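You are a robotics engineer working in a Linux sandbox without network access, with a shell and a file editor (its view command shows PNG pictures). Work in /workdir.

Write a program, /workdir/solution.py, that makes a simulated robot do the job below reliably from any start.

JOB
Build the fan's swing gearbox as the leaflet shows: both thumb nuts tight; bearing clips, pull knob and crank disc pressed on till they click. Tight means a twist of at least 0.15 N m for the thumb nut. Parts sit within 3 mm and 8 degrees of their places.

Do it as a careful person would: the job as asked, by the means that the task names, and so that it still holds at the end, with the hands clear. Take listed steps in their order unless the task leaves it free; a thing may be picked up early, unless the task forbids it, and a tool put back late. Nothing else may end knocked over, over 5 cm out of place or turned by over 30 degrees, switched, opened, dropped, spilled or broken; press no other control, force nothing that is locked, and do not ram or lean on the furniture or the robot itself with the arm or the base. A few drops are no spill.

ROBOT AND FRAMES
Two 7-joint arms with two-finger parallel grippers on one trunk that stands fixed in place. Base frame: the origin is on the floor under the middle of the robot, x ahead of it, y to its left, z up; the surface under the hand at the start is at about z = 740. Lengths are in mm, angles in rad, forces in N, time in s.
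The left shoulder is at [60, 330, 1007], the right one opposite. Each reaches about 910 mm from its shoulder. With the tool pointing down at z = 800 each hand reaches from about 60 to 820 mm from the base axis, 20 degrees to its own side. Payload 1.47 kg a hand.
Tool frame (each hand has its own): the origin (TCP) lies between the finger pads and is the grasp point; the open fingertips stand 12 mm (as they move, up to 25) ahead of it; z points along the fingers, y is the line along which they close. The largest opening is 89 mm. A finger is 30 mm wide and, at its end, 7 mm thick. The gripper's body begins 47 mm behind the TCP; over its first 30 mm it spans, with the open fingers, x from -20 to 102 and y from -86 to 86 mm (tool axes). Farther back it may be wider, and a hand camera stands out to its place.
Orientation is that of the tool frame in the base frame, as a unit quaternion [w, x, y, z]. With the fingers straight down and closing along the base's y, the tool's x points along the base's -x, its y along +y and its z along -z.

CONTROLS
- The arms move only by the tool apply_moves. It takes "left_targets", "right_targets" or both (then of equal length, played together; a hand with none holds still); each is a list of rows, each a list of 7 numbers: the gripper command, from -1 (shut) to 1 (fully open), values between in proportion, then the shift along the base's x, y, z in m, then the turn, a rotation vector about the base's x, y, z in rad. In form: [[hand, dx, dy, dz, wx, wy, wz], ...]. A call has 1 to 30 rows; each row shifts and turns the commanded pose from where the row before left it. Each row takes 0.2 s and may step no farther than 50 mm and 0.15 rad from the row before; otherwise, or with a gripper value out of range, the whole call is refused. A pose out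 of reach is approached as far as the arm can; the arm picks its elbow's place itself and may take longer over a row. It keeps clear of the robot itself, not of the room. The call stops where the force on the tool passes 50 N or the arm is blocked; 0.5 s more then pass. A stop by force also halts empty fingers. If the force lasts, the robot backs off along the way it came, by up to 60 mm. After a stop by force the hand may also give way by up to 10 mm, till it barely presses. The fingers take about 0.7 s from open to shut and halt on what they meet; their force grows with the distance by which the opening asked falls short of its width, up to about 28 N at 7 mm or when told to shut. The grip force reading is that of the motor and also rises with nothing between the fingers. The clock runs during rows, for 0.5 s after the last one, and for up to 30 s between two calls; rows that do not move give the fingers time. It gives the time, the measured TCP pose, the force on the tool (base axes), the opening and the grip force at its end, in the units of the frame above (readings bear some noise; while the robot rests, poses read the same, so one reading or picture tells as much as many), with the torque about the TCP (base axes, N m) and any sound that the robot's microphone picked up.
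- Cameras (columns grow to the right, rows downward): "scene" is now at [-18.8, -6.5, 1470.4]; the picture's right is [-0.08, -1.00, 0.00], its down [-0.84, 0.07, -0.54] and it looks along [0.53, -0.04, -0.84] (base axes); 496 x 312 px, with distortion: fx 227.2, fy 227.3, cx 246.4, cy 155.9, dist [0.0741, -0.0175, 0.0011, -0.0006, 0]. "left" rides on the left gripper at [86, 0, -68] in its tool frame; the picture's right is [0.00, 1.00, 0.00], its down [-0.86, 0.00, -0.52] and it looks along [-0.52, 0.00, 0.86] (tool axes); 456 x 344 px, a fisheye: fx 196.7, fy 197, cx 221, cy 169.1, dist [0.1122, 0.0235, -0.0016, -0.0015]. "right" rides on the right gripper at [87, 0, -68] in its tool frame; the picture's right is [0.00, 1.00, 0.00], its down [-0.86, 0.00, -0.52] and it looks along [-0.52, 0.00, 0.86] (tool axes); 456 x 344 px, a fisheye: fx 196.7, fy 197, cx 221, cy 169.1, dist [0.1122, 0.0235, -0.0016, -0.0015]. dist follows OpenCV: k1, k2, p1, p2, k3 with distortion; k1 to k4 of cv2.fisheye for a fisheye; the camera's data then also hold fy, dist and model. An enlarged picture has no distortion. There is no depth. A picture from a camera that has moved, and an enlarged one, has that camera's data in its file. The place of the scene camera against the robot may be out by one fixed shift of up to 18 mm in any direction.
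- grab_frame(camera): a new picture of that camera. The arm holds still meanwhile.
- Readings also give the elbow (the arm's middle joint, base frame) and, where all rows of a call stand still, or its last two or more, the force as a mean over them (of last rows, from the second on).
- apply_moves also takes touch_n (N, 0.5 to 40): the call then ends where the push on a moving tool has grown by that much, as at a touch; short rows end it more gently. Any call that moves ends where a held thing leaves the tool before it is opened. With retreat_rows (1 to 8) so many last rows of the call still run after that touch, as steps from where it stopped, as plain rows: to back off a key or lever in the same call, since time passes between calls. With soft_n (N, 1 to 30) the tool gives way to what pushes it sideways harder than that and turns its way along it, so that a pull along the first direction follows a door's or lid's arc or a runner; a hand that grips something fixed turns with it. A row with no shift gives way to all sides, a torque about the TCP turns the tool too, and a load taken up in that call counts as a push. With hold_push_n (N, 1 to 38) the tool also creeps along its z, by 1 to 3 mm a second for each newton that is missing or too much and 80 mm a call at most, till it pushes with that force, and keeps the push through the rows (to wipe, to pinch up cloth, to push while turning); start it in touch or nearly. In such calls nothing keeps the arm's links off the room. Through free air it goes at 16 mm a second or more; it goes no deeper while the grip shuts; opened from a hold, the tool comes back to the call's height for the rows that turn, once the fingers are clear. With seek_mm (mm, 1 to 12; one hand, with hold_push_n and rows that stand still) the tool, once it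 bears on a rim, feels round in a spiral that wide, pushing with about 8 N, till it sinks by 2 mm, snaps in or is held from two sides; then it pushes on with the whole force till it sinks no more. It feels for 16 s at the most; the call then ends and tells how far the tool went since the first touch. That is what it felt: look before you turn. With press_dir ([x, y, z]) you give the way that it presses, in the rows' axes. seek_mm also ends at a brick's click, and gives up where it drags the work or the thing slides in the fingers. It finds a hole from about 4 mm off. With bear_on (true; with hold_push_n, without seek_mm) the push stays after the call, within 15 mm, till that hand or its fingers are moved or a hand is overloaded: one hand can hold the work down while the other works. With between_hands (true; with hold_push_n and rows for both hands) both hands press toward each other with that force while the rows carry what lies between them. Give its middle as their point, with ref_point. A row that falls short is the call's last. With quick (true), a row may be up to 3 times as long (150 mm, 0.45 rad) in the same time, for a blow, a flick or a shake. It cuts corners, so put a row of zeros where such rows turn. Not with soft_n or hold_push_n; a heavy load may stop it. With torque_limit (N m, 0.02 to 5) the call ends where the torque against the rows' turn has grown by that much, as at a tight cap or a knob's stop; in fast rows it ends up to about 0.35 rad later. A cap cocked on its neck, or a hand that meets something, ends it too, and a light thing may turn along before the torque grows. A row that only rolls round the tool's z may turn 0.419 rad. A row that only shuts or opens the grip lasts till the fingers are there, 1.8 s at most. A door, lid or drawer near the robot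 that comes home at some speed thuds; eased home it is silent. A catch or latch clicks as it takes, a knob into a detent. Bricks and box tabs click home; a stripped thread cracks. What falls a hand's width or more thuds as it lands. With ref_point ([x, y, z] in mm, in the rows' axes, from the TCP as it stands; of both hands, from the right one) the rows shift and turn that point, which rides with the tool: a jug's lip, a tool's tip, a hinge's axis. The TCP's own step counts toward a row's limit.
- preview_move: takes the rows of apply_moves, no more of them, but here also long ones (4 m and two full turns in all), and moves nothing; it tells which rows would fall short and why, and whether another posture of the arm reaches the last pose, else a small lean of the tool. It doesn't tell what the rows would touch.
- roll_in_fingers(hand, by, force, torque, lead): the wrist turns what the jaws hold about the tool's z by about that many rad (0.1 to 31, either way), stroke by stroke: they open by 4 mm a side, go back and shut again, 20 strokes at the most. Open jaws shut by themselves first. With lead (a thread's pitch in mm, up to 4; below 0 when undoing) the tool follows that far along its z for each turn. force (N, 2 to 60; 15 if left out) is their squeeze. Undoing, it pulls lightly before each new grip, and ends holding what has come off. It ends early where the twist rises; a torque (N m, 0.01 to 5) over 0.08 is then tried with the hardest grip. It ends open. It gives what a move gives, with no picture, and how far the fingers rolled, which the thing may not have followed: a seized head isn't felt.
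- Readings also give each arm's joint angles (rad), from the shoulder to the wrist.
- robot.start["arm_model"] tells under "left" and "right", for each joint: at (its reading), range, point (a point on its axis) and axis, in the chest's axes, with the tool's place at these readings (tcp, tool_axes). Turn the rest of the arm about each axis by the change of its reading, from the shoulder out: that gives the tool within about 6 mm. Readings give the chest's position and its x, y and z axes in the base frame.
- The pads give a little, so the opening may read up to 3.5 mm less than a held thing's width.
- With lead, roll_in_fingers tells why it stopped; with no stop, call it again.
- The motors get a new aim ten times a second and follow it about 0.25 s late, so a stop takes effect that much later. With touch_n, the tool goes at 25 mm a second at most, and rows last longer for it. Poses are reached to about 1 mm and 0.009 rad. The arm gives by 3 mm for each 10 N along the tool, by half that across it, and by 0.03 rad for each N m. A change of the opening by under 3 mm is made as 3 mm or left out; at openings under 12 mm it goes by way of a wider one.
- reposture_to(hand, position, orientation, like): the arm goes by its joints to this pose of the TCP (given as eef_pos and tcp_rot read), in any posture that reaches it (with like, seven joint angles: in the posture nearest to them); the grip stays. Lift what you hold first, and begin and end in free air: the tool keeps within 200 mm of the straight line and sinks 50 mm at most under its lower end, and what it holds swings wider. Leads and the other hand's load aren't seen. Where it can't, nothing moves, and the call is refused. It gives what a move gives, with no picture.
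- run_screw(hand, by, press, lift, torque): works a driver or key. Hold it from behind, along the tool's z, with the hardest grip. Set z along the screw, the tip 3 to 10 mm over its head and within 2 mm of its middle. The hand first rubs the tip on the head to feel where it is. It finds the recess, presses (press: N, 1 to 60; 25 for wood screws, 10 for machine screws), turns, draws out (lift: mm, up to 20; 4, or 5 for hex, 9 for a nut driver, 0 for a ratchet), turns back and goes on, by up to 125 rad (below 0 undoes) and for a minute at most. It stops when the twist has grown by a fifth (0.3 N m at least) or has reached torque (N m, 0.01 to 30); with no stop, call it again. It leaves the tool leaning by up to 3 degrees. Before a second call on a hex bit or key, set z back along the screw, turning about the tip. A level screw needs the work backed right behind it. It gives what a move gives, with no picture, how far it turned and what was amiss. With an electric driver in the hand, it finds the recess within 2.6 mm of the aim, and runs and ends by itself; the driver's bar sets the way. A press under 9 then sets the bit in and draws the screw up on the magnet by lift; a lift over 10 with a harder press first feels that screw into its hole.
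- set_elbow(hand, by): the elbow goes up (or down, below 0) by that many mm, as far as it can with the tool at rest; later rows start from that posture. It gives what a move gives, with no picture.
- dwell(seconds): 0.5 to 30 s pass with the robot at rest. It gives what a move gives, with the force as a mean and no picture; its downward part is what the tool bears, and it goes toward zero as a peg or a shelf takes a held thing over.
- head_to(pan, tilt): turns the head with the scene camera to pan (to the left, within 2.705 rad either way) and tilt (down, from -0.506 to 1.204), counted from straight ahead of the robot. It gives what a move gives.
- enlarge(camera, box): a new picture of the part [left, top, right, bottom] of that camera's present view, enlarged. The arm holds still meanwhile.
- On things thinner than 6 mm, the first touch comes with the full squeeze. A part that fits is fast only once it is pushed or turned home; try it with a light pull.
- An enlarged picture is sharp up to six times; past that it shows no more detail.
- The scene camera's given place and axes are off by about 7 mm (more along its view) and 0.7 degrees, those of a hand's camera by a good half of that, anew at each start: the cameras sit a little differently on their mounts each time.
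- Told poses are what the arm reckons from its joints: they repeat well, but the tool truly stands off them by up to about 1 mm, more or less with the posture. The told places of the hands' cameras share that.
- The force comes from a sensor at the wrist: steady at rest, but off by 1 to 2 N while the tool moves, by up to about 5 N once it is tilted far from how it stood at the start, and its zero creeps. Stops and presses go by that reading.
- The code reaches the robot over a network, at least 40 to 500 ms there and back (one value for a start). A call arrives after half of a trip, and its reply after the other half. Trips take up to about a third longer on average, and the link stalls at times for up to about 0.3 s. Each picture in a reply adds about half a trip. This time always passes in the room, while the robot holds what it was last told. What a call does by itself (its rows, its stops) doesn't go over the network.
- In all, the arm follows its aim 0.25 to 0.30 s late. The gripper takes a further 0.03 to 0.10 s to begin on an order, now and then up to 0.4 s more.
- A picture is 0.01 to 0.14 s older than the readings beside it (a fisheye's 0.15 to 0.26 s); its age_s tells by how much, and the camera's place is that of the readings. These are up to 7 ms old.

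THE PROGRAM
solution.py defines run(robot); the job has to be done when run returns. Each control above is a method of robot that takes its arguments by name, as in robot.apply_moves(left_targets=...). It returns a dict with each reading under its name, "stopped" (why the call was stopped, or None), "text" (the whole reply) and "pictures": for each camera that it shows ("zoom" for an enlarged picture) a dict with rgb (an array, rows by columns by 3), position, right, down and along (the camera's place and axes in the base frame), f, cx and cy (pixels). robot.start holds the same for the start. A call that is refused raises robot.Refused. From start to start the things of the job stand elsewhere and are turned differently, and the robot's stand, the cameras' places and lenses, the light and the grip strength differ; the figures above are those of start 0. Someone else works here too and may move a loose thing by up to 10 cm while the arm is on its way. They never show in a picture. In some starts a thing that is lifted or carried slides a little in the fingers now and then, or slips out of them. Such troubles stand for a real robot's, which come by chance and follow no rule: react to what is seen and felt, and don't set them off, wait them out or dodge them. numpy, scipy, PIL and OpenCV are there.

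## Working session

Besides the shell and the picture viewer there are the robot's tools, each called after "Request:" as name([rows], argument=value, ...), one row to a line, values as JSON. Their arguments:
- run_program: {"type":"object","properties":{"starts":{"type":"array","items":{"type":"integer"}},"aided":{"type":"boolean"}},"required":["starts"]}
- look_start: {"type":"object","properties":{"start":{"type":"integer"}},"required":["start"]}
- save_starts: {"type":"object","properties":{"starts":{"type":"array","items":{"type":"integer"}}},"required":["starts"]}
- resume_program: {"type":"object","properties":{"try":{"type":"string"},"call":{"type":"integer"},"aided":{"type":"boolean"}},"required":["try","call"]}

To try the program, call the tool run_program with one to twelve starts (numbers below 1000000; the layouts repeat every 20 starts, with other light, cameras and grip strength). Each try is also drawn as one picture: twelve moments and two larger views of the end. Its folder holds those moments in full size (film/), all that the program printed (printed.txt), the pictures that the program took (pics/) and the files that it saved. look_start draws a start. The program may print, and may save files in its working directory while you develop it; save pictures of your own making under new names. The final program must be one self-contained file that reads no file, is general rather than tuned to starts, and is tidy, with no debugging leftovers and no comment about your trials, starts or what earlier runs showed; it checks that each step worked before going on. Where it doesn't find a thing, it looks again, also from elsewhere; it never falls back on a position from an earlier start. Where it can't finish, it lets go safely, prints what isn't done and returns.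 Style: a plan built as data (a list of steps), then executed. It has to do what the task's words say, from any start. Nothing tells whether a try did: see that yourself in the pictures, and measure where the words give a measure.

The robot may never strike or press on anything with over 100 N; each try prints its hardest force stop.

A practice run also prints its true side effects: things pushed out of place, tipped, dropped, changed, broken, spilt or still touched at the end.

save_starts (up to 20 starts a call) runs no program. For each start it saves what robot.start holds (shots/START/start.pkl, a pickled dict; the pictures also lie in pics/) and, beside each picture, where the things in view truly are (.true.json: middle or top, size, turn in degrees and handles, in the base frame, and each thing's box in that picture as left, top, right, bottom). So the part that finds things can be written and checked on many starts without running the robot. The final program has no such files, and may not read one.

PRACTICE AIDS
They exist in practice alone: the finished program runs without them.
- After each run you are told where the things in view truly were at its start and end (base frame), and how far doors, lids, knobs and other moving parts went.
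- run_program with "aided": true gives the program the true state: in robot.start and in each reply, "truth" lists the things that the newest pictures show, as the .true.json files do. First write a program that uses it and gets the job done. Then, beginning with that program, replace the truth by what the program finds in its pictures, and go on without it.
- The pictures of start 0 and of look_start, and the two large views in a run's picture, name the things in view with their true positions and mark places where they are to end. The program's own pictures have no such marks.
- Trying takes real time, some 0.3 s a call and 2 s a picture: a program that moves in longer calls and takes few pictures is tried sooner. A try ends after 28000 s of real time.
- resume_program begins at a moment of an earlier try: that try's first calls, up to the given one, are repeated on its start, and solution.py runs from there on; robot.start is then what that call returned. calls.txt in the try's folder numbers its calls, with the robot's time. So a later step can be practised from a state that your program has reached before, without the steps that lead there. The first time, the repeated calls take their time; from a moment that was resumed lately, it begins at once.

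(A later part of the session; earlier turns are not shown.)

```bash
cd /workdir && cat src/j_fit.py src/y_plan.py src/z_run.py
```

```text
# ---------------------------------------------------------------- fitting the parts

@dataclass(eq=False)
class Seat:
    """Where a part belongs in the case's frame.

    Counted up from there, the part meets its counterpart at mouth and stays at proud until it is pressed or
    screwed home; the fingers may have to let go of it drop above that. It goes in from play off, along the
    case and across it (0: from anywhere), and counts as seated within the tolerance.
    """
    kind: Kind
    place: tuple
    mouth: float
    proud: float = 0.0
    drop: float = 0.0
    yaw: float = 0.0
    play: tuple = (1.8, 1.8)
    tolerance: float = 2.5

    def pose(self, height):
        return shift(np.array(self.place) + Z * height) @ turn(Z * self.yaw)


class Fitter(Scout):
    """Carries out the steps of the job."""

    def __init__(self, robot):
        super().__init__(robot)
        self.failed_picks = []

    def fit(self, seat):
        """Puts a part in its seat, by way of a free spot on the board if it has to be turned over first."""
        bench = self.bench
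        for _ in range(6):
            if self.hand.load:
                self.insert(seat)
                self.measure(seat)
            if seat in bench.fitted:
                return
            thing = self.find(seat.kind)
            if self.sits(thing, seat):
                bench.forget(thing)
                bench.record(seat, thing)
                return
            grasp = choose_grasp(bench, self.hands, thing, self.seat_goals(seat), self.failed_picks)
            detour = Grasp()
            if grasp.cost > 7:
                detour = choose_grasp(bench, self.hands, thing, resting_goals(bench, seat.kind, thing.middle),
                                      self.failed_picks, grasp.cost - 4 * bool(grasp.hand))
            if detour.hand:
                self.pick(thing, detour)
                self.set_down()
            elif grasp.hand:
                self.pick(thing, grasp)
            else:
                bench.forget(thing)
                self.last_place = thing.middle
                raise Setback(f"there is no way to grip the {seat.kind.name}")
        raise Setback(f"the {seat.kind.name} does not come to lie so that it can be fitted")

    def seat_goals(self, seat):
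        poses = seat.kind.equivalents(self.bench.gearbox.pose @ seat.pose(seat.proud + seat.drop))
        return poses, np.zeros(len(poses))

    def sits(self, thing, seat):
        """Whether a part is in a seat, pressed or screwed home or not."""
        home = Thing(seat.kind, self.bench.gearbox.pose @ seat.pose(0))
        miss = thing.middle - home.middle
        return (norm(miss[:2]) < seat.tolerance and -2 < miss[2] < seat.proud + 2
                and seat.kind.misfit(thing.pose, home.pose) < 7 * DEG)

    def pick(self, thing, grasp):
        hand = grasp.hand
        self.use(hand)
        hand.open_to(grasp.opening)
        thing.pose = grasp.part
        tool = thing.pose @ grasp.hold
        self.failed_picks.append(tool)
        self.spot(thing, thing.middle, tool)
        way_out = unit(Z - tool[:3, 1] * tool[2, 1])
        tips = carry(tool, finger_shape(grasp.opening).points)[:, 2].min()
        over = shift(way_out * (thing.points[:, 2].max() + 4 - tips))
        self.lower_to(over @ thing.pose @ grasp.hold)
        self.glance(thing)
        tool = thing.pose @ grasp.hold
        if hand.feel_to(tool):
            if gap_between(hand.pose, tool) > 2:
                raise Setback(f"the fingers met something on their way to the {thing.kind.name}")
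            hand.follow([shift(Z * 1.2) @ hand.aim])
        hand.open_to(max(grasp.width - 7, 0))
        if not -3.5 < hand.opening - grasp.width < 1.5:
            hand.open_to(grasp.opening)
            raise Setback(f"the fingers did not shut on the {thing.kind.name}")
        hand.load = Thing(thing.kind, inverse(grasp.hold))
        hand.load = hand.load.moved(shift((carry(inverse(hand.pose), thing.middle) - hand.load.middle) * [1, 0, 1]))
        self.bench.forget(thing)
        hand.follow(line(hand.aim, shift(way_out * 15) @ hand.aim, 4))
        self.rise()
        self.check_load()
        self.failed_picks.pop()

    def lower_to(self, tool):
        """Goes over a pose and comes down to it by feel."""
        self.travel(self.raised(tool))
        if gap_between(self.hand.aim, tool) > 0.1 and self.hand.feel_to(tool, stride=5):
            raise Setback("something is in the way of the hand")

    def check_load(self):
        """Measures how the part lies in the fingers, where it may have slid."""
        hand = self.hand
        held = hand.load.moved(hand.pose)
        view = hand.look(held.middle, 2 * held.kind.shape.reach + 25, self.bench.near(held.middle, 45))
        seen = in_fingers(held, view, hand.pose @ shift(Z * (tip_reach(hand.opening) - 5)))
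        hand.load = seen.moved(inverse(hand.pose))

    def release(self):
        hand = self.hand
        self.last_place = hand.load.moved(hand.pose).middle
        hand.load = None
        hand.open_to(hand.opening + RELEASE_GAP)
        hand.follow(line(hand.aim, shift(Z * 10) @ hand.aim, 5))
        self.rise()

    def set_down(self):
        """Puts the held part on a free spot of the board, upright if it can, and looks how it has come to lie."""
        hand, kind = self.hand, self.hand.load.kind
        goal = choose_goal(self.bench, hand, resting_goals(self.bench, kind, hand.pose[:3, 3]))
        self.last_place = goal[:3, 3]
        self.lower_to(shift(Z * 14) @ goal @ inverse(hand.load.pose))
        self.check_load()
        hand.feel_to(shift(-Z * 3) @ goal @ inverse(hand.load.pose), touch=2, stride=2)
        if hand.load.moved(hand.pose).lowest > BOARD_Z + 5.5:
            raise Setback(f"something lies where the {kind.name} was to be put down")
        self.release()
        self.inspect(self.last_place, kind)

    def insert(self, seat):
        """Brings the held part over its seat and lowers it by feel, trying round about if it meets the rim."""
        hand, gearbox = self.hand, self.bench.gearbox
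        goal = choose_goal(self.bench, hand, self.seat_goals(seat))
        home = shift(-Z * (seat.proud + seat.drop)) @ inverse(gearbox.pose) @ goal

        def tool(height):
            return gearbox.pose @ shift(Z * height) @ home @ inverse(hand.load.pose)

        def height():
            return hand.pose[2, 3] - tool(0)[2, 3]
        self.spot(gearbox, carry(gearbox.pose, seat.place), tool(0))
        self.travel(self.raised(tool(seat.mouth + 5)))
        self.check_load()
        self.lower_to(tool(seat.mouth + 5))
        self.glance(gearbox)
        self.check_load()
        lowest = seat.proud + seat.drop
        entered = max(seat.mouth - 6, (seat.mouth + lowest) / 2)
        nudges = np.unique(grid((4, 4, 0), 1) * [*seat.play, 0], axis=0) @ gearbox.pose[:3, :3].T
        for nudge in map(shift, sorted(nudges, key=lambda way: norm(way) + 0.5 * abs(way @ hand.pose[:3, 1]))[:9]):
            clear = shift(Z * max(seat.mouth + 3.5 - height(), 0)) @ hand.aim
            hand.follow([clear] + line(clear, nudge @ tool(seat.mouth + 2.5), 5) + [nudge @ tool(seat.mouth + 2.5)])
            hand.feel_to(nudge @ tool(lowest - 2.5), stride=2.5)
            if height() > entered:
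                self.rub(seat)
                hand.feel_to(shift(Z * (lowest - 2.5 - height())) @ hand.aim, stride=2.5)
            if height() < entered:
                break
        else:
            raise Setback(f"the {seat.kind.name} does not go into its seat")
        for _ in range(4):
            if height() > lowest + 1.5:
                eased = shift(hand.force * [0.15, 0.15, 0]) @ hand.aim
                hand.follow([shift(Z) @ eased] * 2)
                hand.feel_to(shift(Z * (lowest - 1.5 - height())) @ eased, touch=5, stride=2.5)
        self.release()

    def rub(self, seat):
        """Moves the load round on the rim that it has met, bearing down lightly."""
        hand = self.hand
        angles = np.arange(1, 25) * np.pi / 6
        ways = np.c_[np.cos(angles), np.sin(angles), 0 * angles] * ramp(angles, -2, 7)[:, None] * [*seat.play, 0]
        pressed = shift(-Z * 1.5) @ hand.aim
        hand.follow([pressed] + [shift(way) @ pressed for way in ways @ self.bench.gearbox.pose[:3, :3].T] + [pressed])

    def measure(self, seat):
        """Looks whether a part is in its seat, records it so, and gives its height over its final place."""
        bench = self.bench
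        bench.record(seat, None)
        place = Thing(seat.kind, bench.gearbox.pose @ seat.pose(0)).middle
        self.last_place = place
        views = self.views_of(place, 190 if seat.kind is COVER else 110, (150, 180), ([50, 120],))
        bench.gearbox.pose = track(bench.gearbox, views, 6, (1, 1, 0.1, 0, 0, 0.03)).pose
        for view in views:
            view.screens.append(bench.gearbox)
        starts = [Thing(seat.kind, bench.gearbox.pose @ seat.pose(height)) for height in np.arange(0, seat.proud + 1, 2)]
        seen = max((refine(start, views, [0.5, 0.5, 1, 0.03, 0.03, 0.05], 2) for start in starts), key=lambda fit: evidence(fit, views)[0])
        self.debug_measure = (seen, views)
        edges, colour, _ = evidence(seen, views)
        if not self.sits(seen, seat) or edges < 0.3 or (colour < 0.3 and seat.kind.colour not in ("grey", "white", "black")):
            raise Setback(f"the {seat.kind.name} is not in its seat")
        bench.record(seat, seen)
        return bench.fitted[seat].pose[2, 3] - seat.place[2]

    def reach_over(self, seat, tips, opening, balls):
        """Brings the fingertips, pointing down, to a height over a seat."""
        bench = self.bench
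        hold = shift(Z * (tips + tip_reach(opening))) @ attitude(0)
        targets = bench.gearbox.pose @ seat.pose(0) @ SPINS, np.zeros(len(SPINS))
        rated = [(*rate_holds(bench, hand, targets, hold[None], np.array([1.0 * (hand is not self.hand)]), balls, COST_LIMIT, 0), hand)
                 for hand in self.hands]
        cost, poses, hand = min(rated, key=lambda choice: choice[0][0])
        if cost[0] > COST_LIMIT:
            raise Setback(f"no hand gets at the {seat.kind.name}")
        local = inverse(bench.gearbox.pose) @ poses[0] @ hold
        self.use(hand)
        hand.open_to(opening)
        self.spot(bench.gearbox, carry(bench.gearbox.pose, seat.place), bench.gearbox.pose @ local)
        self.travel(self.raised(bench.gearbox.pose @ local))
        self.glance(bench.gearbox)
        self.lower_to(bench.gearbox.pose @ local)

    def clicked(self):
        return any("snap" in sound for sound in self.sounds)

    def press(self, seat, face, opening=0.0):
        """Presses a part home with the fingertips on its face, harder and harder till it clicks."""
        self.fit(seat)
        if not self.clicked():
            self.reach_over(seat, face + seat.proud + 4, opening, hand_balls(opening))
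            hand = self.hand
            at_rest = hand.force
            if hand.feel_to(shift(-Z * 8) @ hand.aim, stride=2):
                touching = hand.aim
                for wanted in (10, 17, 24, 30, 36, 40, 42, 42):
                    hand.follow([shift((hand.force - at_rest - Z * wanted) * [0.15, 0.15, 0.3]) @ hand.aim] * 3)
                    if self.clicked() or hand.pose[2, 3] < touching[2, 3] - 5:
                        break
                hand.follow(line(hand.aim, touching, 6) + [shift(Z * 4) @ touching])
            self.rise()
        self.measure(seat)
        if not self.clicked():
            raise Setback(f"the {seat.kind.name} did not click")
        self.sounds.clear()

    def tighten(self, seat):
        """Screws a nut down till the twist rises."""
        self.fit(seat)
        height = self.bench.fitted[seat].pose[2, 3] - seat.place[2]
        self.reach_over(seat, max(height, 0) + 3, 31, hand_balls(31))
        hand = self.hand
        for by in (31, 12):
            reply = hand.note(self.robot.roll_in_fingers(hand=hand.side, by=by, force=20, torque=0.19, lead=1))
            hand.aim, hand.grip = hand.pose, hand.opening
            tight = "rose to the torque" in (reply["stopped"] or "")
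            if reply["stopped"]:
                break
        self.rise()
        if self.measure(seat) > 1.3 or not tight:
            raise Setback(f"the {seat.kind.name} is not tight yet")

    def recover(self):
        """After a setback: gets the hand free, looks at what has changed, and puts down a badly held part."""
        hand, gearbox = self.hand, self.bench.gearbox
        before = gearbox.pose
        if hand.slipped:
            self.last_place, hand.slipped = carry(hand.pose, hand.slipped.middle), None
        self.rise()
        if self.last_place is not None:
            self.review(self.last_place)
        if hand.load and gap_between(before, gearbox.pose) < 3:
            self.set_down()


# ---------------------------------------------------------------- the job

WORM_SEAT = Seat(WORM, (WORM_X, 0, 13.6), mouth=8.2, drop=5.5)
CLIP_SEATS = [Seat(CLIP, (WORM_X, y, 14.25), mouth=4.5, proud=1, yaw=90 * DEG, play=(1.3, 0), tolerance=1.4)
              for y in (BEARING_Y, -BEARING_Y)]
AXLE_SEATS = [Seat(kind, (x, 0, 2), mouth=7.7)
              for kind, x in ((BRASS_AXLE, IDLER_X), (STEEL_AXLE, CLUTCH_X), (STEEL_AXLE, CRANK_X))]
WHEEL_SEAT = Seat(WHEEL, (CLUTCH_X, 0, 9.67), mouth=46.3, drop=4)
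DOUBLE_GEAR_SEAT = Seat(DOUBLE_GEAR, (IDLER_X, 0, 9.67), mouth=26.3)
SPACER_SEAT = Seat(SPACER, (CRANK_X, 0, 9.67), mouth=46.3)
RED_GEAR_SEAT = Seat(RED_GEAR, (CRANK_X, 0, 26.5), mouth=29.5)
SLEEVE_SEAT = Seat(SLEEVE, (CLUTCH_X, 0, 26.67), mouth=29.3)
COVER_SEAT = Seat(COVER, (0, 0, 14), mouth=19.3)
NUT_SEATS = [Seat(NUT, (x, 0, 40.7), mouth=12.3, proud=6.5) for x in (-STUD_X, STUD_X)]
KNOB_SEAT = Seat(KNOB, (CLUTCH_X, 0, 41), mouth=15, proud=1)
CRANK_SEAT = Seat(CRANK, (CRANK_X, 0, 41), mouth=15, proud=1)


@dataclass
class Step:
    words: str
    action: callable
    arguments: tuple


PLAN = [
    Step("lay the worm in its bearings", Fitter.fit, (WORM_SEAT,)),
    Step("put on the first bearing clip", Fitter.fit, (CLIP_SEATS[0],)),
    Step("press the first bearing clip home", Fitter.press, (CLIP_SEATS[0], 11.8)),
    Step("put on the second bearing clip", Fitter.fit, (CLIP_SEATS[1],)),
    Step("press the second bearing clip home", Fitter.press, (CLIP_SEATS[1], 11.8)),
    Step("put in the brass axle", Fitter.fit, (AXLE_SEATS[0],)),
    Step("put in the first steel axle", Fitter.fit, (AXLE_SEATS[1],)),
    Step("put in the second steel axle", Fitter.fit, (AXLE_SEATS[2],)),
    Step("put on the worm wheel", Fitter.fit, (WHEEL_SEAT,)),
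    Step("put on the double gear", Fitter.fit, (DOUBLE_GEAR_SEAT,)),
    Step("put on the spacer", Fitter.fit, (SPACER_SEAT,)),
    Step("put on the red gear", Fitter.fit, (RED_GEAR_SEAT,)),
    Step("put on the clutch sleeve", Fitter.fit, (SLEEVE_SEAT,)),
    Step("put on the cover", Fitter.fit, (COVER_SEAT,)),
    Step("put on the first thumb nut", Fitter.fit, (NUT_SEATS[0],)),
    Step("tighten the first thumb nut", Fitter.tighten, (NUT_SEATS[0],)),
    Step("put on the second thumb nut", Fitter.fit, (NUT_SEATS[1],)),
    Step("tighten the second thumb nut", Fitter.tighten, (NUT_SEATS[1],)),
    Step("put on the pull knob", Fitter.fit, (KNOB_SEAT,)),
    Step("press the pull knob home", Fitter.press, (KNOB_SEAT, 28.9)),
    Step("put on the crank disc", Fitter.fit, (CRANK_SEAT,)),
    Step("press the crank disc home", Fitter.press, (CRANK_SEAT, 9.8, 13)),
]


def carry_out(fitter, step, attempts=5):
    for attempt in range(attempts):
        try:
            if attempt:
                fitter.recover()
            step.action(fitter, *step.arguments)
            return
        except (Setback, fitter.robot.Refused) as setback:
            print(f"Trying to {step.words}: {setback}.")
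    raise CannotFinish(f"{attempts} attempts to {step.words} failed")


def run(robot):
    fitter = Fitter(robot)
    to_do = list(PLAN)
    try:
        fitter.get_ready()
        while to_do:
            carry_out(fitter, to_do[0])
            to_do.pop(0)
    except (CannotFinish, Setback, robot.Refused) as trouble:
        print(f"Stopped: {trouble}. Not done: {'; '.join(step.words for step in to_do)}.")
    fitter.travel(fitter.hand.parking)
```

```bash
cd /workdir && cat src/a_base.py src/b_kin.py src/c_shape.py src/d_parts.py
```

```text
"""Builds the fan's swing gearbox as its leaflet shows.

The job is the list PLAN at the end of this file. For each step the part is found with the
hand cameras, stood upright if need be, gripped, measured in the fingers, put in its seat by
touch, and checked. Lengths are in mm, forces in N, angles in rad; poses are 4 x 4 matrices.
"""
import copy
import itertools
from dataclasses import dataclass, replace
from functools import cached_property, lru_cache

import cv2
import numpy as np
from scipy.optimize import least_squares
from scipy.spatial.transform import Rotation

DEG = np.pi / 180
X, Y, Z = np.eye(3)


class Setback(Exception):
    """One attempt at a step went wrong; the step may be tried again."""


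class CannotFinish(Exception):
    """The job cannot go on."""


# ---------------------------------------------------------------- geometry

def turn(vector):
    """The pose that only turns, by a rotation vector."""
    pose = np.eye(4)
    pose[:3, :3] = cv2.Rodrigues(np.asarray(vector, float))[0]
    return pose


def shift(vector):
    """The pose that only shifts."""
    pose = np.eye(4)
    pose[:3, 3] = vector
    return pose


def inverse(pose):
    back = np.eye(4)
    back[:3, :3] = pose[:3, :3].T
    back[:3, 3] = -pose[:3, 3] @ pose[:3, :3]
    return back


def carry(pose, points):
    """Points of a pose's own frame, in the frame that the pose is given in."""
    return np.asarray(points, float) @ pose[:3, :3].T + pose[:3, 3]


def rotvec(pose):
    return Rotation.from_matrix(pose[:3, :3]).as_rotvec()


def norm(vectors):
    return np.sqrt(np.square(vectors).sum(-1))


def unit(vectors):
    return vectors / (norm(vectors)[..., None] + 1e-12)


def wrap(angle):
    return (angle + np.pi) % (2 * np.pi) - np.pi


def heading(vector):
    return np.arctan2(vector[1], vector[0])


def angle_between(a, b):
    return np.arctan2(norm(np.cross(a, b)), np.dot(a, b))


def swing(a, b):
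    """The smallest turn that brings direction a to direction b."""
    axis = np.cross(a, b)
    if norm(axis) < 1e-6:
        axis = np.cross(a, np.eye(3)[np.argmin(np.abs(a))])
    return turn(unit(axis) * angle_between(a, b))


def with_point_at(pose, point, place):
    """The pose shifted so that a point of its own frame comes to a place."""
    return shift(np.asarray(place, float) - carry(pose, point)) @ pose


def attitude(yaw, tilt=0.0):
    """The tool pointing down. At yaw 0 its camera is on the robot's side; tilt raises the camera."""
    return turn(Z * yaw) @ turn(Y * (np.pi + tilt))


def yaw_of(tool):
    return heading(np.cross(tool[:3, 1], Z))


def tilt_of(tool):
    return np.arctan2(tool[..., 2, 0], -tool[..., 2, 2])


def upright(tool, z):
    """The tool pointing straight down, moved to a height."""
    return shift([*tool[:2, 3], z]) @ attitude(yaw_of(tool))


def grid(half, step):
    """Offsets that fill a box of the given half sizes."""
    return np.stack(np.meshgrid(*[np.arange(-(h // step), h // step + 1) * step for h in half]), -1).reshape(-1, 3)


SPINS = np.array([turn(Z * 15 * DEG * k) for k in range(24)])


# ---------------------------------------------------------------- the arms' reach
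# Written for the right arm; the left one is its mirror image.

SHOULDER = np.array([60.0, -330.0, 1007.0])
UPPER_ARM = np.array([52.5, 0.0, 293.0])
FOREARM = np.array([-77.5, 0.0, 342.5])
WRIST_TO_TOOL = np.array([-76.0, 0.0, 247.0])
WRIST_ROLLS = np.tile(np.linspace(-2.9, 2.9, 150), 2)
MIRROR = {"right": np.eye(4), "left": np.diag([1.0, -1.0, 1.0, 1.0])}


def about(axis, angles):
    """One rotation matrix for each angle, about axis 1 (y) or 2 (z)."""
    a, b = (axis + 1) % 3, (axis + 2) % 3
    out = np.zeros((len(angles), 3, 3))
    out[:, axis, axis] = 1
    out[:, a, a] = out[:, b, b] = np.cos(angles)
    out[:, b, a] = np.sin(angles)
    out[:, a, b] = -np.sin(angles)
    return out


def strains(pose):
    """For each of WRIST_ROLLS, how strained the arm is with its tool in a pose (inf where it cannot be)."""
    q7 = WRIST_ROLLS
    flipped = np.arange(len(q7)) >= len(q7) / 2
    hand = pose[:3, :3] @ about(2, np.pi - q7)
    reach = pose[:3, 3] - hand @ WRIST_TO_TOOL - SHOULDER
    a, b = norm(UPPER_ARM), norm(FOREARM)
    bend = (norm(reach) ** 2 - a * a - b * b) / (2 * a * b)
    q4 = np.arccos(np.clip(bend, -1, 1)) + angle_between(UPPER_ARM, FOREARM)
    back4 = -(about(1, -q4) @ UPPER_ARM + FOREARM)
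    back6 = -np.einsum("nij,ni->nj", hand, reach)
    sine = -back6[:, 1] / back4[:, 0]
    q5 = np.arcsin(np.clip(sine, -1, 1))
    q5 = wrap(np.where(flipped, np.pi - q5, q5))
    q6 = wrap(np.arctan2(np.cos(q5) * back4[:, 0], back4[:, 2]) - np.arctan2(back6[:, 0], back6[:, 2]))
    elbow = hand @ about(1, -q6) @ about(2, -q5) @ about(1, -q4) @ UPPER_ARM
    outward = unit(np.cross(reach, Z))
    swivel = np.arctan2((elbow * outward).sum(1), (elbow * np.cross(outward, unit(reach))).sum(1))
    slack = np.c_[q4 - 0.55, 3.159 - q4, q6 + 1.658, 3.054 - np.abs(q7)]
    near_head = np.maximum(elbow[:, 1] - 0.3 * elbow[:, 0] - 120, 0) / 25
    strain = 2 * swivel ** 2 + 0.15 * q5 ** 2 + 8 * np.square(np.maximum(0.45 - slack, 0)).sum(1) + near_head ** 2
    valid = ((np.abs(bend) < 1) & (np.abs(sine) < 1) & (slack.min(1) > 0.08)
             & (np.abs(swivel) < 0.8) & (np.abs(q5) < 2.4) & (reach[:, 2] + SHOULDER[2] > pose[2, 3] + 100))
    return np.where(valid, strain + (max(pose[1, 3] - 100, 0) / 100) ** 2, np.inf)


def posture(side, pose):
    """The strain of the easiest posture for a tool pose, and its last joint's angle.

    A tool that is tilted far was tilted higher up, and the wrist stays on the side where it was before.
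    """
    pose = MIRROR[side] @ pose @ MIRROR[side]
    strain = strains(pose)
    if tilt_of(pose) > 35 * DEG:
        above = shift(Z * 70) @ pose
        before = WRIST_ROLLS[strains(upright(above, above[2, 3])).argmin()]
        crossing = np.where((abs(before) > 0.65) & (WRIST_ROLLS * before > 0), 0, np.inf)
        strain = strain + crossing + (strains(above) + crossing).min()
    return strain.min(), WRIST_ROLLS[strain.argmin()]


# ---------------------------------------------------------------- solid shapes

def strokes(start, end, spacing, soft=False):
    """A straight edge cut into pieces: rows of a piece's middle, its extent, and whether it looks soft."""
    count = 1 + int(norm(end - start) / spacing)
    middles = start + (np.arange(count)[:, None] + 0.5) / count * (end - start)
    return np.c_[middles, 0 * middles + (end - start) / count, np.full(count, soft)]


def arc_strokes(centre, radius, spacing, soft=False, first=0.0, span=2 * np.pi):
    """The same for a level arc."""
    count = 1 + int(span * max(radius / spacing, 2.5))
    angles = first + (np.arange(count) + 0.5) * span / count
    out = np.c_[np.cos(angles), np.sin(angles), 0 * angles] * radius
    return np.c_[centre + out, np.cross(Z, out) * span / count, np.full(count, soft)]


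class Lathe:
    """A solid of revolution about its z axis; outer and bore are lists of (z, radius), toothed one of radii."""

    def __init__(self, outer, bore=(), toothed=(), pose=np.eye(4), spacing=1.2):
        self.bore = np.array(bore, float).reshape(-1, 2)
        self.walls = [(z0, r0, z1, r1) for (z0, r0), (z1, r1) in zip(outer, outer[1:]) if z1 > z0]
        self.toothed = toothed
        self.pose = pose
        self.spacing = spacing
        rings = [*outer, *bore * (3 if toothed else 1)]
        self.rims = np.vstack([arc_strokes(Z * z, r - 0.5, 2 * spacing, True) if r in toothed
                               else arc_strokes(Z * z, r, spacing) for z, r in rings])
        self.hulls = [np.r_[arc_strokes(Z * z0, r0, 3), arc_strokes(Z * z1, r1, 3)][:, :3]
                      for z0, r0, z1, r1 in self.walls]

    def distance(self, points):
        """Roughly the signed distance of points from the surface."""
        radius, z = np.hypot(points[..., 0], points[..., 1]), points[..., 2]
        nearest = np.inf
        for z0, r0, z1, r1 in self.walls:
            wall = np.interp(z, (z0, z1), (r0, r1)) if r0 != r1 else r0 - 0.5 * (r0 in self.toothed)
            nearest = np.minimum(nearest, corner_distance(radius - wall, np.maximum(z0 - z, z - z1)))
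        if len(self.bore):
            nearest = np.maximum(nearest, np.interp(z, *self.bore.T, left=-9, right=-9) - radius)
        return nearest

    def edges(self, eye):
        """The rims, and the outline as seen from the eye, as strokes."""
        found = [self.rims]
        for z0, r0, z1, r1 in self.walls:
            cosine = (r0 + (r1 - r0) * (eye[2] - z0) / (z1 - z0)) / (norm(eye[:2]) + 1e-9)
            for sign in (-1, 1) if abs(cosine) < 1 and z1 - z0 > 1.5 else ():
                angle = heading(eye) + sign * np.arccos(cosine)
                out = np.array([np.cos(angle), np.sin(angle), 0])
                found.append(strokes(out * r0 + Z * z0, out * r1 + Z * z1, self.spacing, r0 in self.toothed))
        return np.vstack(found)


class Slab:
    """A box between the given x, y and z limits; its edges along z may be rounded, and it may be a mere wall."""

    QUADRANTS = np.array([[1, 1, 0], [-1, 1, 0], [-1, -1, 0], [1, -1, 0]])

    def __init__(self, xs, ys, zs, corner=0.0, wall=None, pose=np.eye(4), spacing=2.5):
        limits = np.array([xs, ys, zs], float)
        self.middle = limits.mean(1)
        self.half = np.ptp(limits, axis=1) / 2
        self.corner = corner
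        self.wall = wall
        self.pose = pose
        self.spacing = spacing
        self.centres = self.middle + self.QUADRANTS * (self.half - corner)
        self.rise = Z * self.half[2]
        rims = []
        for rise, radius in itertools.product((-self.rise, self.rise), (corner, corner - wall) if wall else (corner,)):
            for k, out in enumerate(np.array([X, Y, -X, -Y]) * radius):
                rims.append(strokes(self.centres[k - 1] + rise + out, self.centres[k] + rise + out, spacing))
                if radius:
                    rims.append(arc_strokes(self.centres[k] + rise, radius, spacing, False, k * np.pi / 2, np.pi / 2))
        self.rims = np.vstack(rims)
        self.hulls = [np.r_[self.rims[:, :3], self.centres - self.rise, self.centres + self.rise]]

    def distance(self, points):
        q = np.abs(points - self.middle) - self.half
        side = corner_distance(q[..., 0] + self.corner, q[..., 1] + self.corner) - self.corner
        return corner_distance(np.maximum(side, -side - self.wall) if self.wall else side, q[..., 2])

    def edges(self, eye):
        found = [self.rims]
        for centre, quadrant in zip(self.centres, self.QUADRANTS):
            across = unit(np.array([centre[1] - eye[1], eye[0] - centre[0], 0]))
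            if not self.corner or np.prod((across * quadrant)[:2]) >= 0:
                middle = centre + self.corner * np.abs(across) * quadrant
                found.append(strokes(middle - self.rise, middle + self.rise, self.spacing))
        return np.vstack(found)


def corner_distance(a, b):
    """The signed distance from a solid bounded by two square faces, from those to the faces."""
    return np.hypot(np.maximum(a, 0), np.maximum(b, 0)) + np.minimum(np.maximum(a, b), 0)


class Shape:
    """A union of solids."""

    RAY_STEPS = np.r_[np.arange(0.4, 4, 0.6), np.arange(4, 150, 1.7)]

    def __init__(self, *solids):
        self.solids = solids
        self.hulls = [carry(s.pose, hull) for s in solids for hull in s.hulls]
        self.points = np.vstack(self.hulls)
        self.box = np.array([self.points.min(0), self.points.max(0)])
        self.middle = self.box.mean(0)
        self.reach = norm(self.points - self.middle).max()
        self.bounds = []
        for solid in solids:
            points = carry(solid.pose, np.vstack(solid.hulls))
            self.bounds.append(((points.min(0) + points.max(0)) / 2, np.ptp(points, axis=0) / 2))

    @cached_property
    def core(self):
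        """Points that fill the shape."""
        points = self.middle + grid(np.ptp(self.points, axis=0) / 2, self.reach ** 0.5 / 2.2)
        return points[self.distance(points, 0) < 0]

    def distance(self, points, limit):
        """The signed distance of points from the shape, counted no further than the limit."""
        nearest = np.full(points.shape[:-1], float(limit))
        for solid, (middle, half) in zip(self.solids, self.bounds):
            near = (np.abs(points - middle) < half + limit).all(-1)
            if near.any():
                nearest[near] = np.minimum(nearest[near], solid.distance(carry(inverse(solid.pose), points[near])))
        return nearest

    def edges(self, eye):
        found = [(solid.pose, solid.edges(carry(inverse(solid.pose), eye))) for solid in self.solids]
        return np.vstack([np.hstack([carry(pose, rows[:, :3]), rows[:, 3:6] @ pose[:3, :3].T, rows[:, 6:]])
                          for pose, rows in found])

    def hides(self, points, eye):
        """Which of the points the shape hides from the eye."""
        rays = unit(eye - points) + 1e-9
        crossings = (self.box[:, None] - points) / rays
        entry = np.maximum(crossings.min(0).max(1), 0)
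        inside = crossings.max(0).min(1) - entry
        ray, step = np.nonzero(self.RAY_STEPS < inside[:, None])
        probes = points[ray] + rays[ray] * (entry[ray] + self.RAY_STEPS[step])[:, None]
        return np.bincount(ray[self.distance(probes, 0) < -0.06], minlength=len(points)) > 0


# ---------------------------------------------------------------- the parts, the bench and the gripper

TABLE_Z = 740.0
BOARD_Z = 748.0
BOARD_HALF = np.array([175.0, 390.0])
FULL_OPENING = 88.8

# Places along the case, from its middle; the worm's end is the negative one.
WORM_X, CLUTCH_X, IDLER_X, CRANK_X, STUD_X = -46.43, -25.44, -1.68, 25.35, 70.95
BEARING_Y = 19.0


@dataclass(eq=False)
class Grip:
    """Where a part is pinched: across its y axis after a spin about z, on a patch of its side."""
    width: float
    zs: tuple
    half_x: float = 0.0
    spin: float = 0.0


@dataclass(eq=False)
class Kind:
    """A kind of part. Its z axis points up once it is fitted; ups are the axes that can point up at rest."""
    name: str
    colour: str
    shape: Shape
    grips: list = ()
    ups: tuple = (Z,)
    round_about: np.ndarray = None
    same_reversed: bool = True
    same_inverted: bool = False
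    number: int = 1
    least_clarity: float = 0.78

    @property
    def grain(self):
        """The finest detail that counts while the part is searched for."""
        toothed = any(solid.rims[:, 6].any() for solid in self.shape.solids)
        return max(1.1 if toothed else 0.55, self.shape.reach / 40)

    @cached_property
    def symmetries(self):
        return [turn(Z * np.pi * a) @ with_point_at(turn(X * np.pi * b), self.shape.middle, self.shape.middle)
                for a in range(1 + self.same_reversed) for b in range(1 + self.same_inverted)]

    def equivalents(self, pose):
        """Poses that cannot be told from the given one."""
        if self.round_about is not Z:
            return pose @ np.array(self.symmetries)
        return pose @ np.concatenate([end @ SPINS for end in self.symmetries[:1 + self.same_inverted]])

    def lean(self, pose):
        """How far the part is from standing as it will when fitted."""
        return np.arccos(np.clip(abs(pose[2, 2]) if self.same_inverted else pose[2, 2], -1, 1))

    def misfit(self, poses, other):
        """The angle between poses of the part and another one, as far as its symmetry lets it matter."""
        turns = [np.swapaxes(poses[..., :3, :3], -1, -2) @ (other @ same)[:3, :3] for same in self.symmetries]
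        if self.round_about is None:
            cosines = (np.trace(turns, axis1=-2, axis2=-1) - 1) / 2
        else:
            cosines = turns @ self.round_about @ self.round_about
        return np.arccos(np.clip(cosines.max(0), -1, 1))


def bore(height):
    return [(0, 3.85), (0.6, 3.2), (height - 0.6, 3.2), (height, 3.85)]


def stepped(*steps):
    """The outline of stacked cylinders, each given as (top, radius)."""
    feet = [0] + [top for top, _ in steps]
    return [point for foot, (top, radius) in zip(feet, steps) for point in ((foot, radius), (top, radius))]


def gear(*steps):
    return Shape(Lathe(stepped(*steps), [(0, 3.2), (steps[-1][0], 3.2)], [r for _, r in steps if r > 7]))


def axle(length):
    return Shape(Lathe([(0, 2), (1, 3), (length - 1, 3), (length, 2)]))


def mirrored(outline):
    return [(-z, radius) for z, radius in outline[::-1]] + outline


CASE = Kind("gear case", "grey", Shape(
    Slab((-80, 80), (-29.55, 29.55), (0, 6.1), 6),
    Slab((-61, 61), (-29.55, 29.55), (6.1, 14), 6, wall=3.15),
    *[Lathe([(6.1, 6.45), (36.7, 6.45), (36.7, 2.96), (52, 2.96), (53, 1.8)], pose=shift(X * x))
      for x in (-STUD_X, STUD_X)],
    *[Lathe([(6.1, 6.3), (9.67, 6.3)], [(6.1, 3.2), (9, 3.2), (9.67, 3.9)], pose=shift(X * x))
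      for x in (CLUTCH_X, IDLER_X, CRANK_X)],
    *[Slab((a * 3.48, a * 5.85), (b * 15.6, b * 22.4), (6.1, 18.75), pose=shift(X * WORM_X))
      for a in (-1, 1) for b in (-1, 1)]), same_reversed=False, least_clarity=0.6)
WORM = Kind("steel worm", "grey", Shape(Lathe(
    mirrored([(11.5, 5), (11.5, 4.1), (14, 4.1), (14, 3), (22.9, 3), (23.5, 2.4)]),
    toothed=[5], pose=turn(X * 90 * DEG))),
    [Grip(47, (-2, 2), 2), Grip(10, (-0.5, 0.5), 8, 90 * DEG)], round_about=Y, least_clarity=0.54)
CLIP = Kind("bearing clip", "brass", Shape(
    Slab((-4.35, 4.35), (-9.1, 9.1), (4.5, 11.7), spacing=1.2),
    *[Slab((-4.35, 4.35), (a * 6.5, a * 9.15), (0, 4.5), spacing=1.2) for a in (-1, 1)]),
    [Grip(18.6, (2, 11.8), 4.5), Grip(9, (4.5, 11.8), 6, 90 * DEG)], (Z, X, -Z, Y), number=2)
STEEL_AXLE = Kind("long steel axle", "grey", axle(54), [Grip(6, (36, 53))], (Z, X), Z,
                  same_inverted=True, number=2, least_clarity=0.62)
BRASS_AXLE = Kind("short brass axle", "brass", axle(34), [Grip(6, (20, 33))], (Z, X), Z, same_inverted=True)
WHEEL = Kind("white worm wheel", "white", gear((8, 15.6), (17, 7.2)),
             [Grip(31.2, (0, 8))], (Z, X, -Z), Z, least_clarity=0.72)
DOUBLE_GEAR = Kind("yellow double gear", "yellow", gear((8.8, 6.5), (15.8, 16.6), (23.8, 7.2)),
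                   [Grip(33.2, (8.8, 15.8))], (Z, X, -Z), Z)
SPACER = Kind("gear spacer", "black", Shape(Lathe(stepped((16.8, 6.5)), bore(16.8))),
              [Grip(13, (6, 16.8))], (Z, X), Z, same_inverted=True, least_clarity=0.95)
RED_GEAR = Kind("large red gear", "red", gear((8, 19.5)), [Grip(39.2, (0, 8))], (Z, X), Z, same_inverted=True)
SLEEVE = Kind("clutch sleeve", "green", Shape(Lathe(stepped((9, 8)), bore(9))),
              [Grip(16, (0, 9))], (Z, X), Z, same_inverted=True)
COVER = Kind("gear cover", "white", Shape(
    Slab((-80, 80), (-29.5, 29.5), (22.7, 26.7), 6),
    Slab((-61, 61), (-29.5, 29.5), (0, 24), 6, wall=3),
    *[Lathe([(26.69, r), (26.7, r)], pose=shift(X * x))
      for x, r in ((-STUD_X, 3.35), (CLUTCH_X, 3.6), (CRANK_X, 3.6), (STUD_X, 3.35))]),
    [Grip(59, (10, 26.7), 10)], (Z, -Z), least_clarity=0.95)
NUT = Kind("thumb nut", "brass", Shape(Lathe(stepped((3.8, 6.5), (12.8, 10.65)), bore(12.8))),
           [Grip(22, (3.8, 12.8))], (Z, X, -Z), Z, number=2)
KNOB = Kind("pull knob", "white", Shape(Lathe(
    [(0, 6.5), (15.3, 6.5), (15.3, 8.5), (17.4, 10.5), (26.4, 10.5), (28.9, 8)], [(0, 3.85), (0.6, 3.2), (15, 3.2)])),
    [Grip(21, (17.4, 26.4))], (Z, X, -Z), Z)
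CRANK = Kind("crank disc", "black", Shape(
    Lathe(stepped((9.8, 16)), bore(9.8)), Lathe([(9.8, 2.5), (17, 2.5), (17.8, 1.7)], pose=shift(X * 11))),
    [Grip(32, (0, 9.8), spin=15 * DEG * k) for k in range(24)], (Z, X, Y, -X, -Y, -Z), same_reversed=False)
KINDS = [COVER, RED_GEAR, DOUBLE_GEAR, WHEEL, CRANK, KNOB, NUT, SLEEVE, CLIP, BRASS_AXLE, STEEL_AXLE, WORM, SPACER]

RACK_HOLES = [(110, y, 25) for y in (171, 215, 259)]
BOARD = Kind("work board", "blue", Shape(Slab((-175, 175), (-390, 390), (-8, 0), spacing=15)))
FIXTURES = Kind("board's rack, rests and pegs", "wood", Shape(
    Slab((99, 121), (155, 275), (0, 10), 3),
    *[Slab((x - 3, x + 3), (143, 157), (0, 17)) for x in (-109, -71)],
    *[Lathe(stepped((11, 2.9)), pose=shift([x, y, 0])) for x, y in ((15, 225), (15, 295), (-10, -285))],
    Lathe(stepped((5, 9), (12, 2.8)), pose=shift([-100, -145, 0]))))
LEAFLET = Kind("leaflet", "white", Shape(Slab((0, 2), (-210, 210), (0, 282), pose=turn(Y * 20 * DEG), spacing=10)),
               same_reversed=False)


def tip_reach(opening):
    """How far the fingertips stand ahead of the TCP; the fingers swing on an arc."""
    return np.sqrt(55 ** 2 - (opening / 2 - 8.93) ** 2) - 30.04


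@lru_cache(maxsize=200)
def finger_shape(opening):
    gap, tip = opening / 2, tip_reach(opening)
    layers = [(16.6, -0.4, -0.3, 7.2, 4.9), (8, 8.3, 7.2, 13.5, 0)]
    return Shape(Slab((-22, 24), (-55, 55), (-100, -44)),
                 *[Slab((-half, half), (tip - 50, tip - back), (side * (gap + inner), side * (gap + outer)),
                        corner, pose=turn(X * 90 * DEG))
                   for half, back, inner, outer, corner in layers for side in (-1, 1)])


@lru_cache(maxsize=200)
def hand_balls(opening):
    """The hand and wrist as rows of x, y, z and radius in the tool frame; the fingers are points."""
    gap, tip = opening / 2, tip_reach(opening)
    rim = [(x, 0) for x in (1.8, 5.4, 8.4, 10.9)] + [(13.4, 0.65), (15.15, 2.45)]
    rim += [(15.8, back) for back in (4.9, 9, 13, 18, 23, 28, 33, 39)]
    quarter = [(x, gap + out, tip - back, 0) for x, back in rim for out in (0.5, 3.7, 6.93)]
    quarter += [(x, gap + out, tip - back, 0) for x in (2.7, 8)
                for out, back in ((10, 4.2), (13.1, 8.3), (13.1, 14), (13.1, 20), (13.1, 26), (13.1, 32))]
    quarter += [(8, gap + 10, tip - 45, 9), (8, gap + 22, tip - 56, 9), (8, gap + 33, -40, 10), (8, gap + 42, -48, 10),
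                (2, 10, -64, 22), (2, 32, -64, 22), (2, 30, -88, 24)]
    balls = [(a * x, b * y, z, r) for x, y, z, r in quarter for a in (-1, 1) for b in (-1, 1)]
    balls += [(0, 0, z, 40) for z in range(-120, -290, -30)]
    balls += [(-38, 0, -98, 24), (0, -45, -162, 14), (90, 0, -82, 21), (65, 0, -102, 15), (48, 0, -115, 15)]
    return np.array(balls, float)
```

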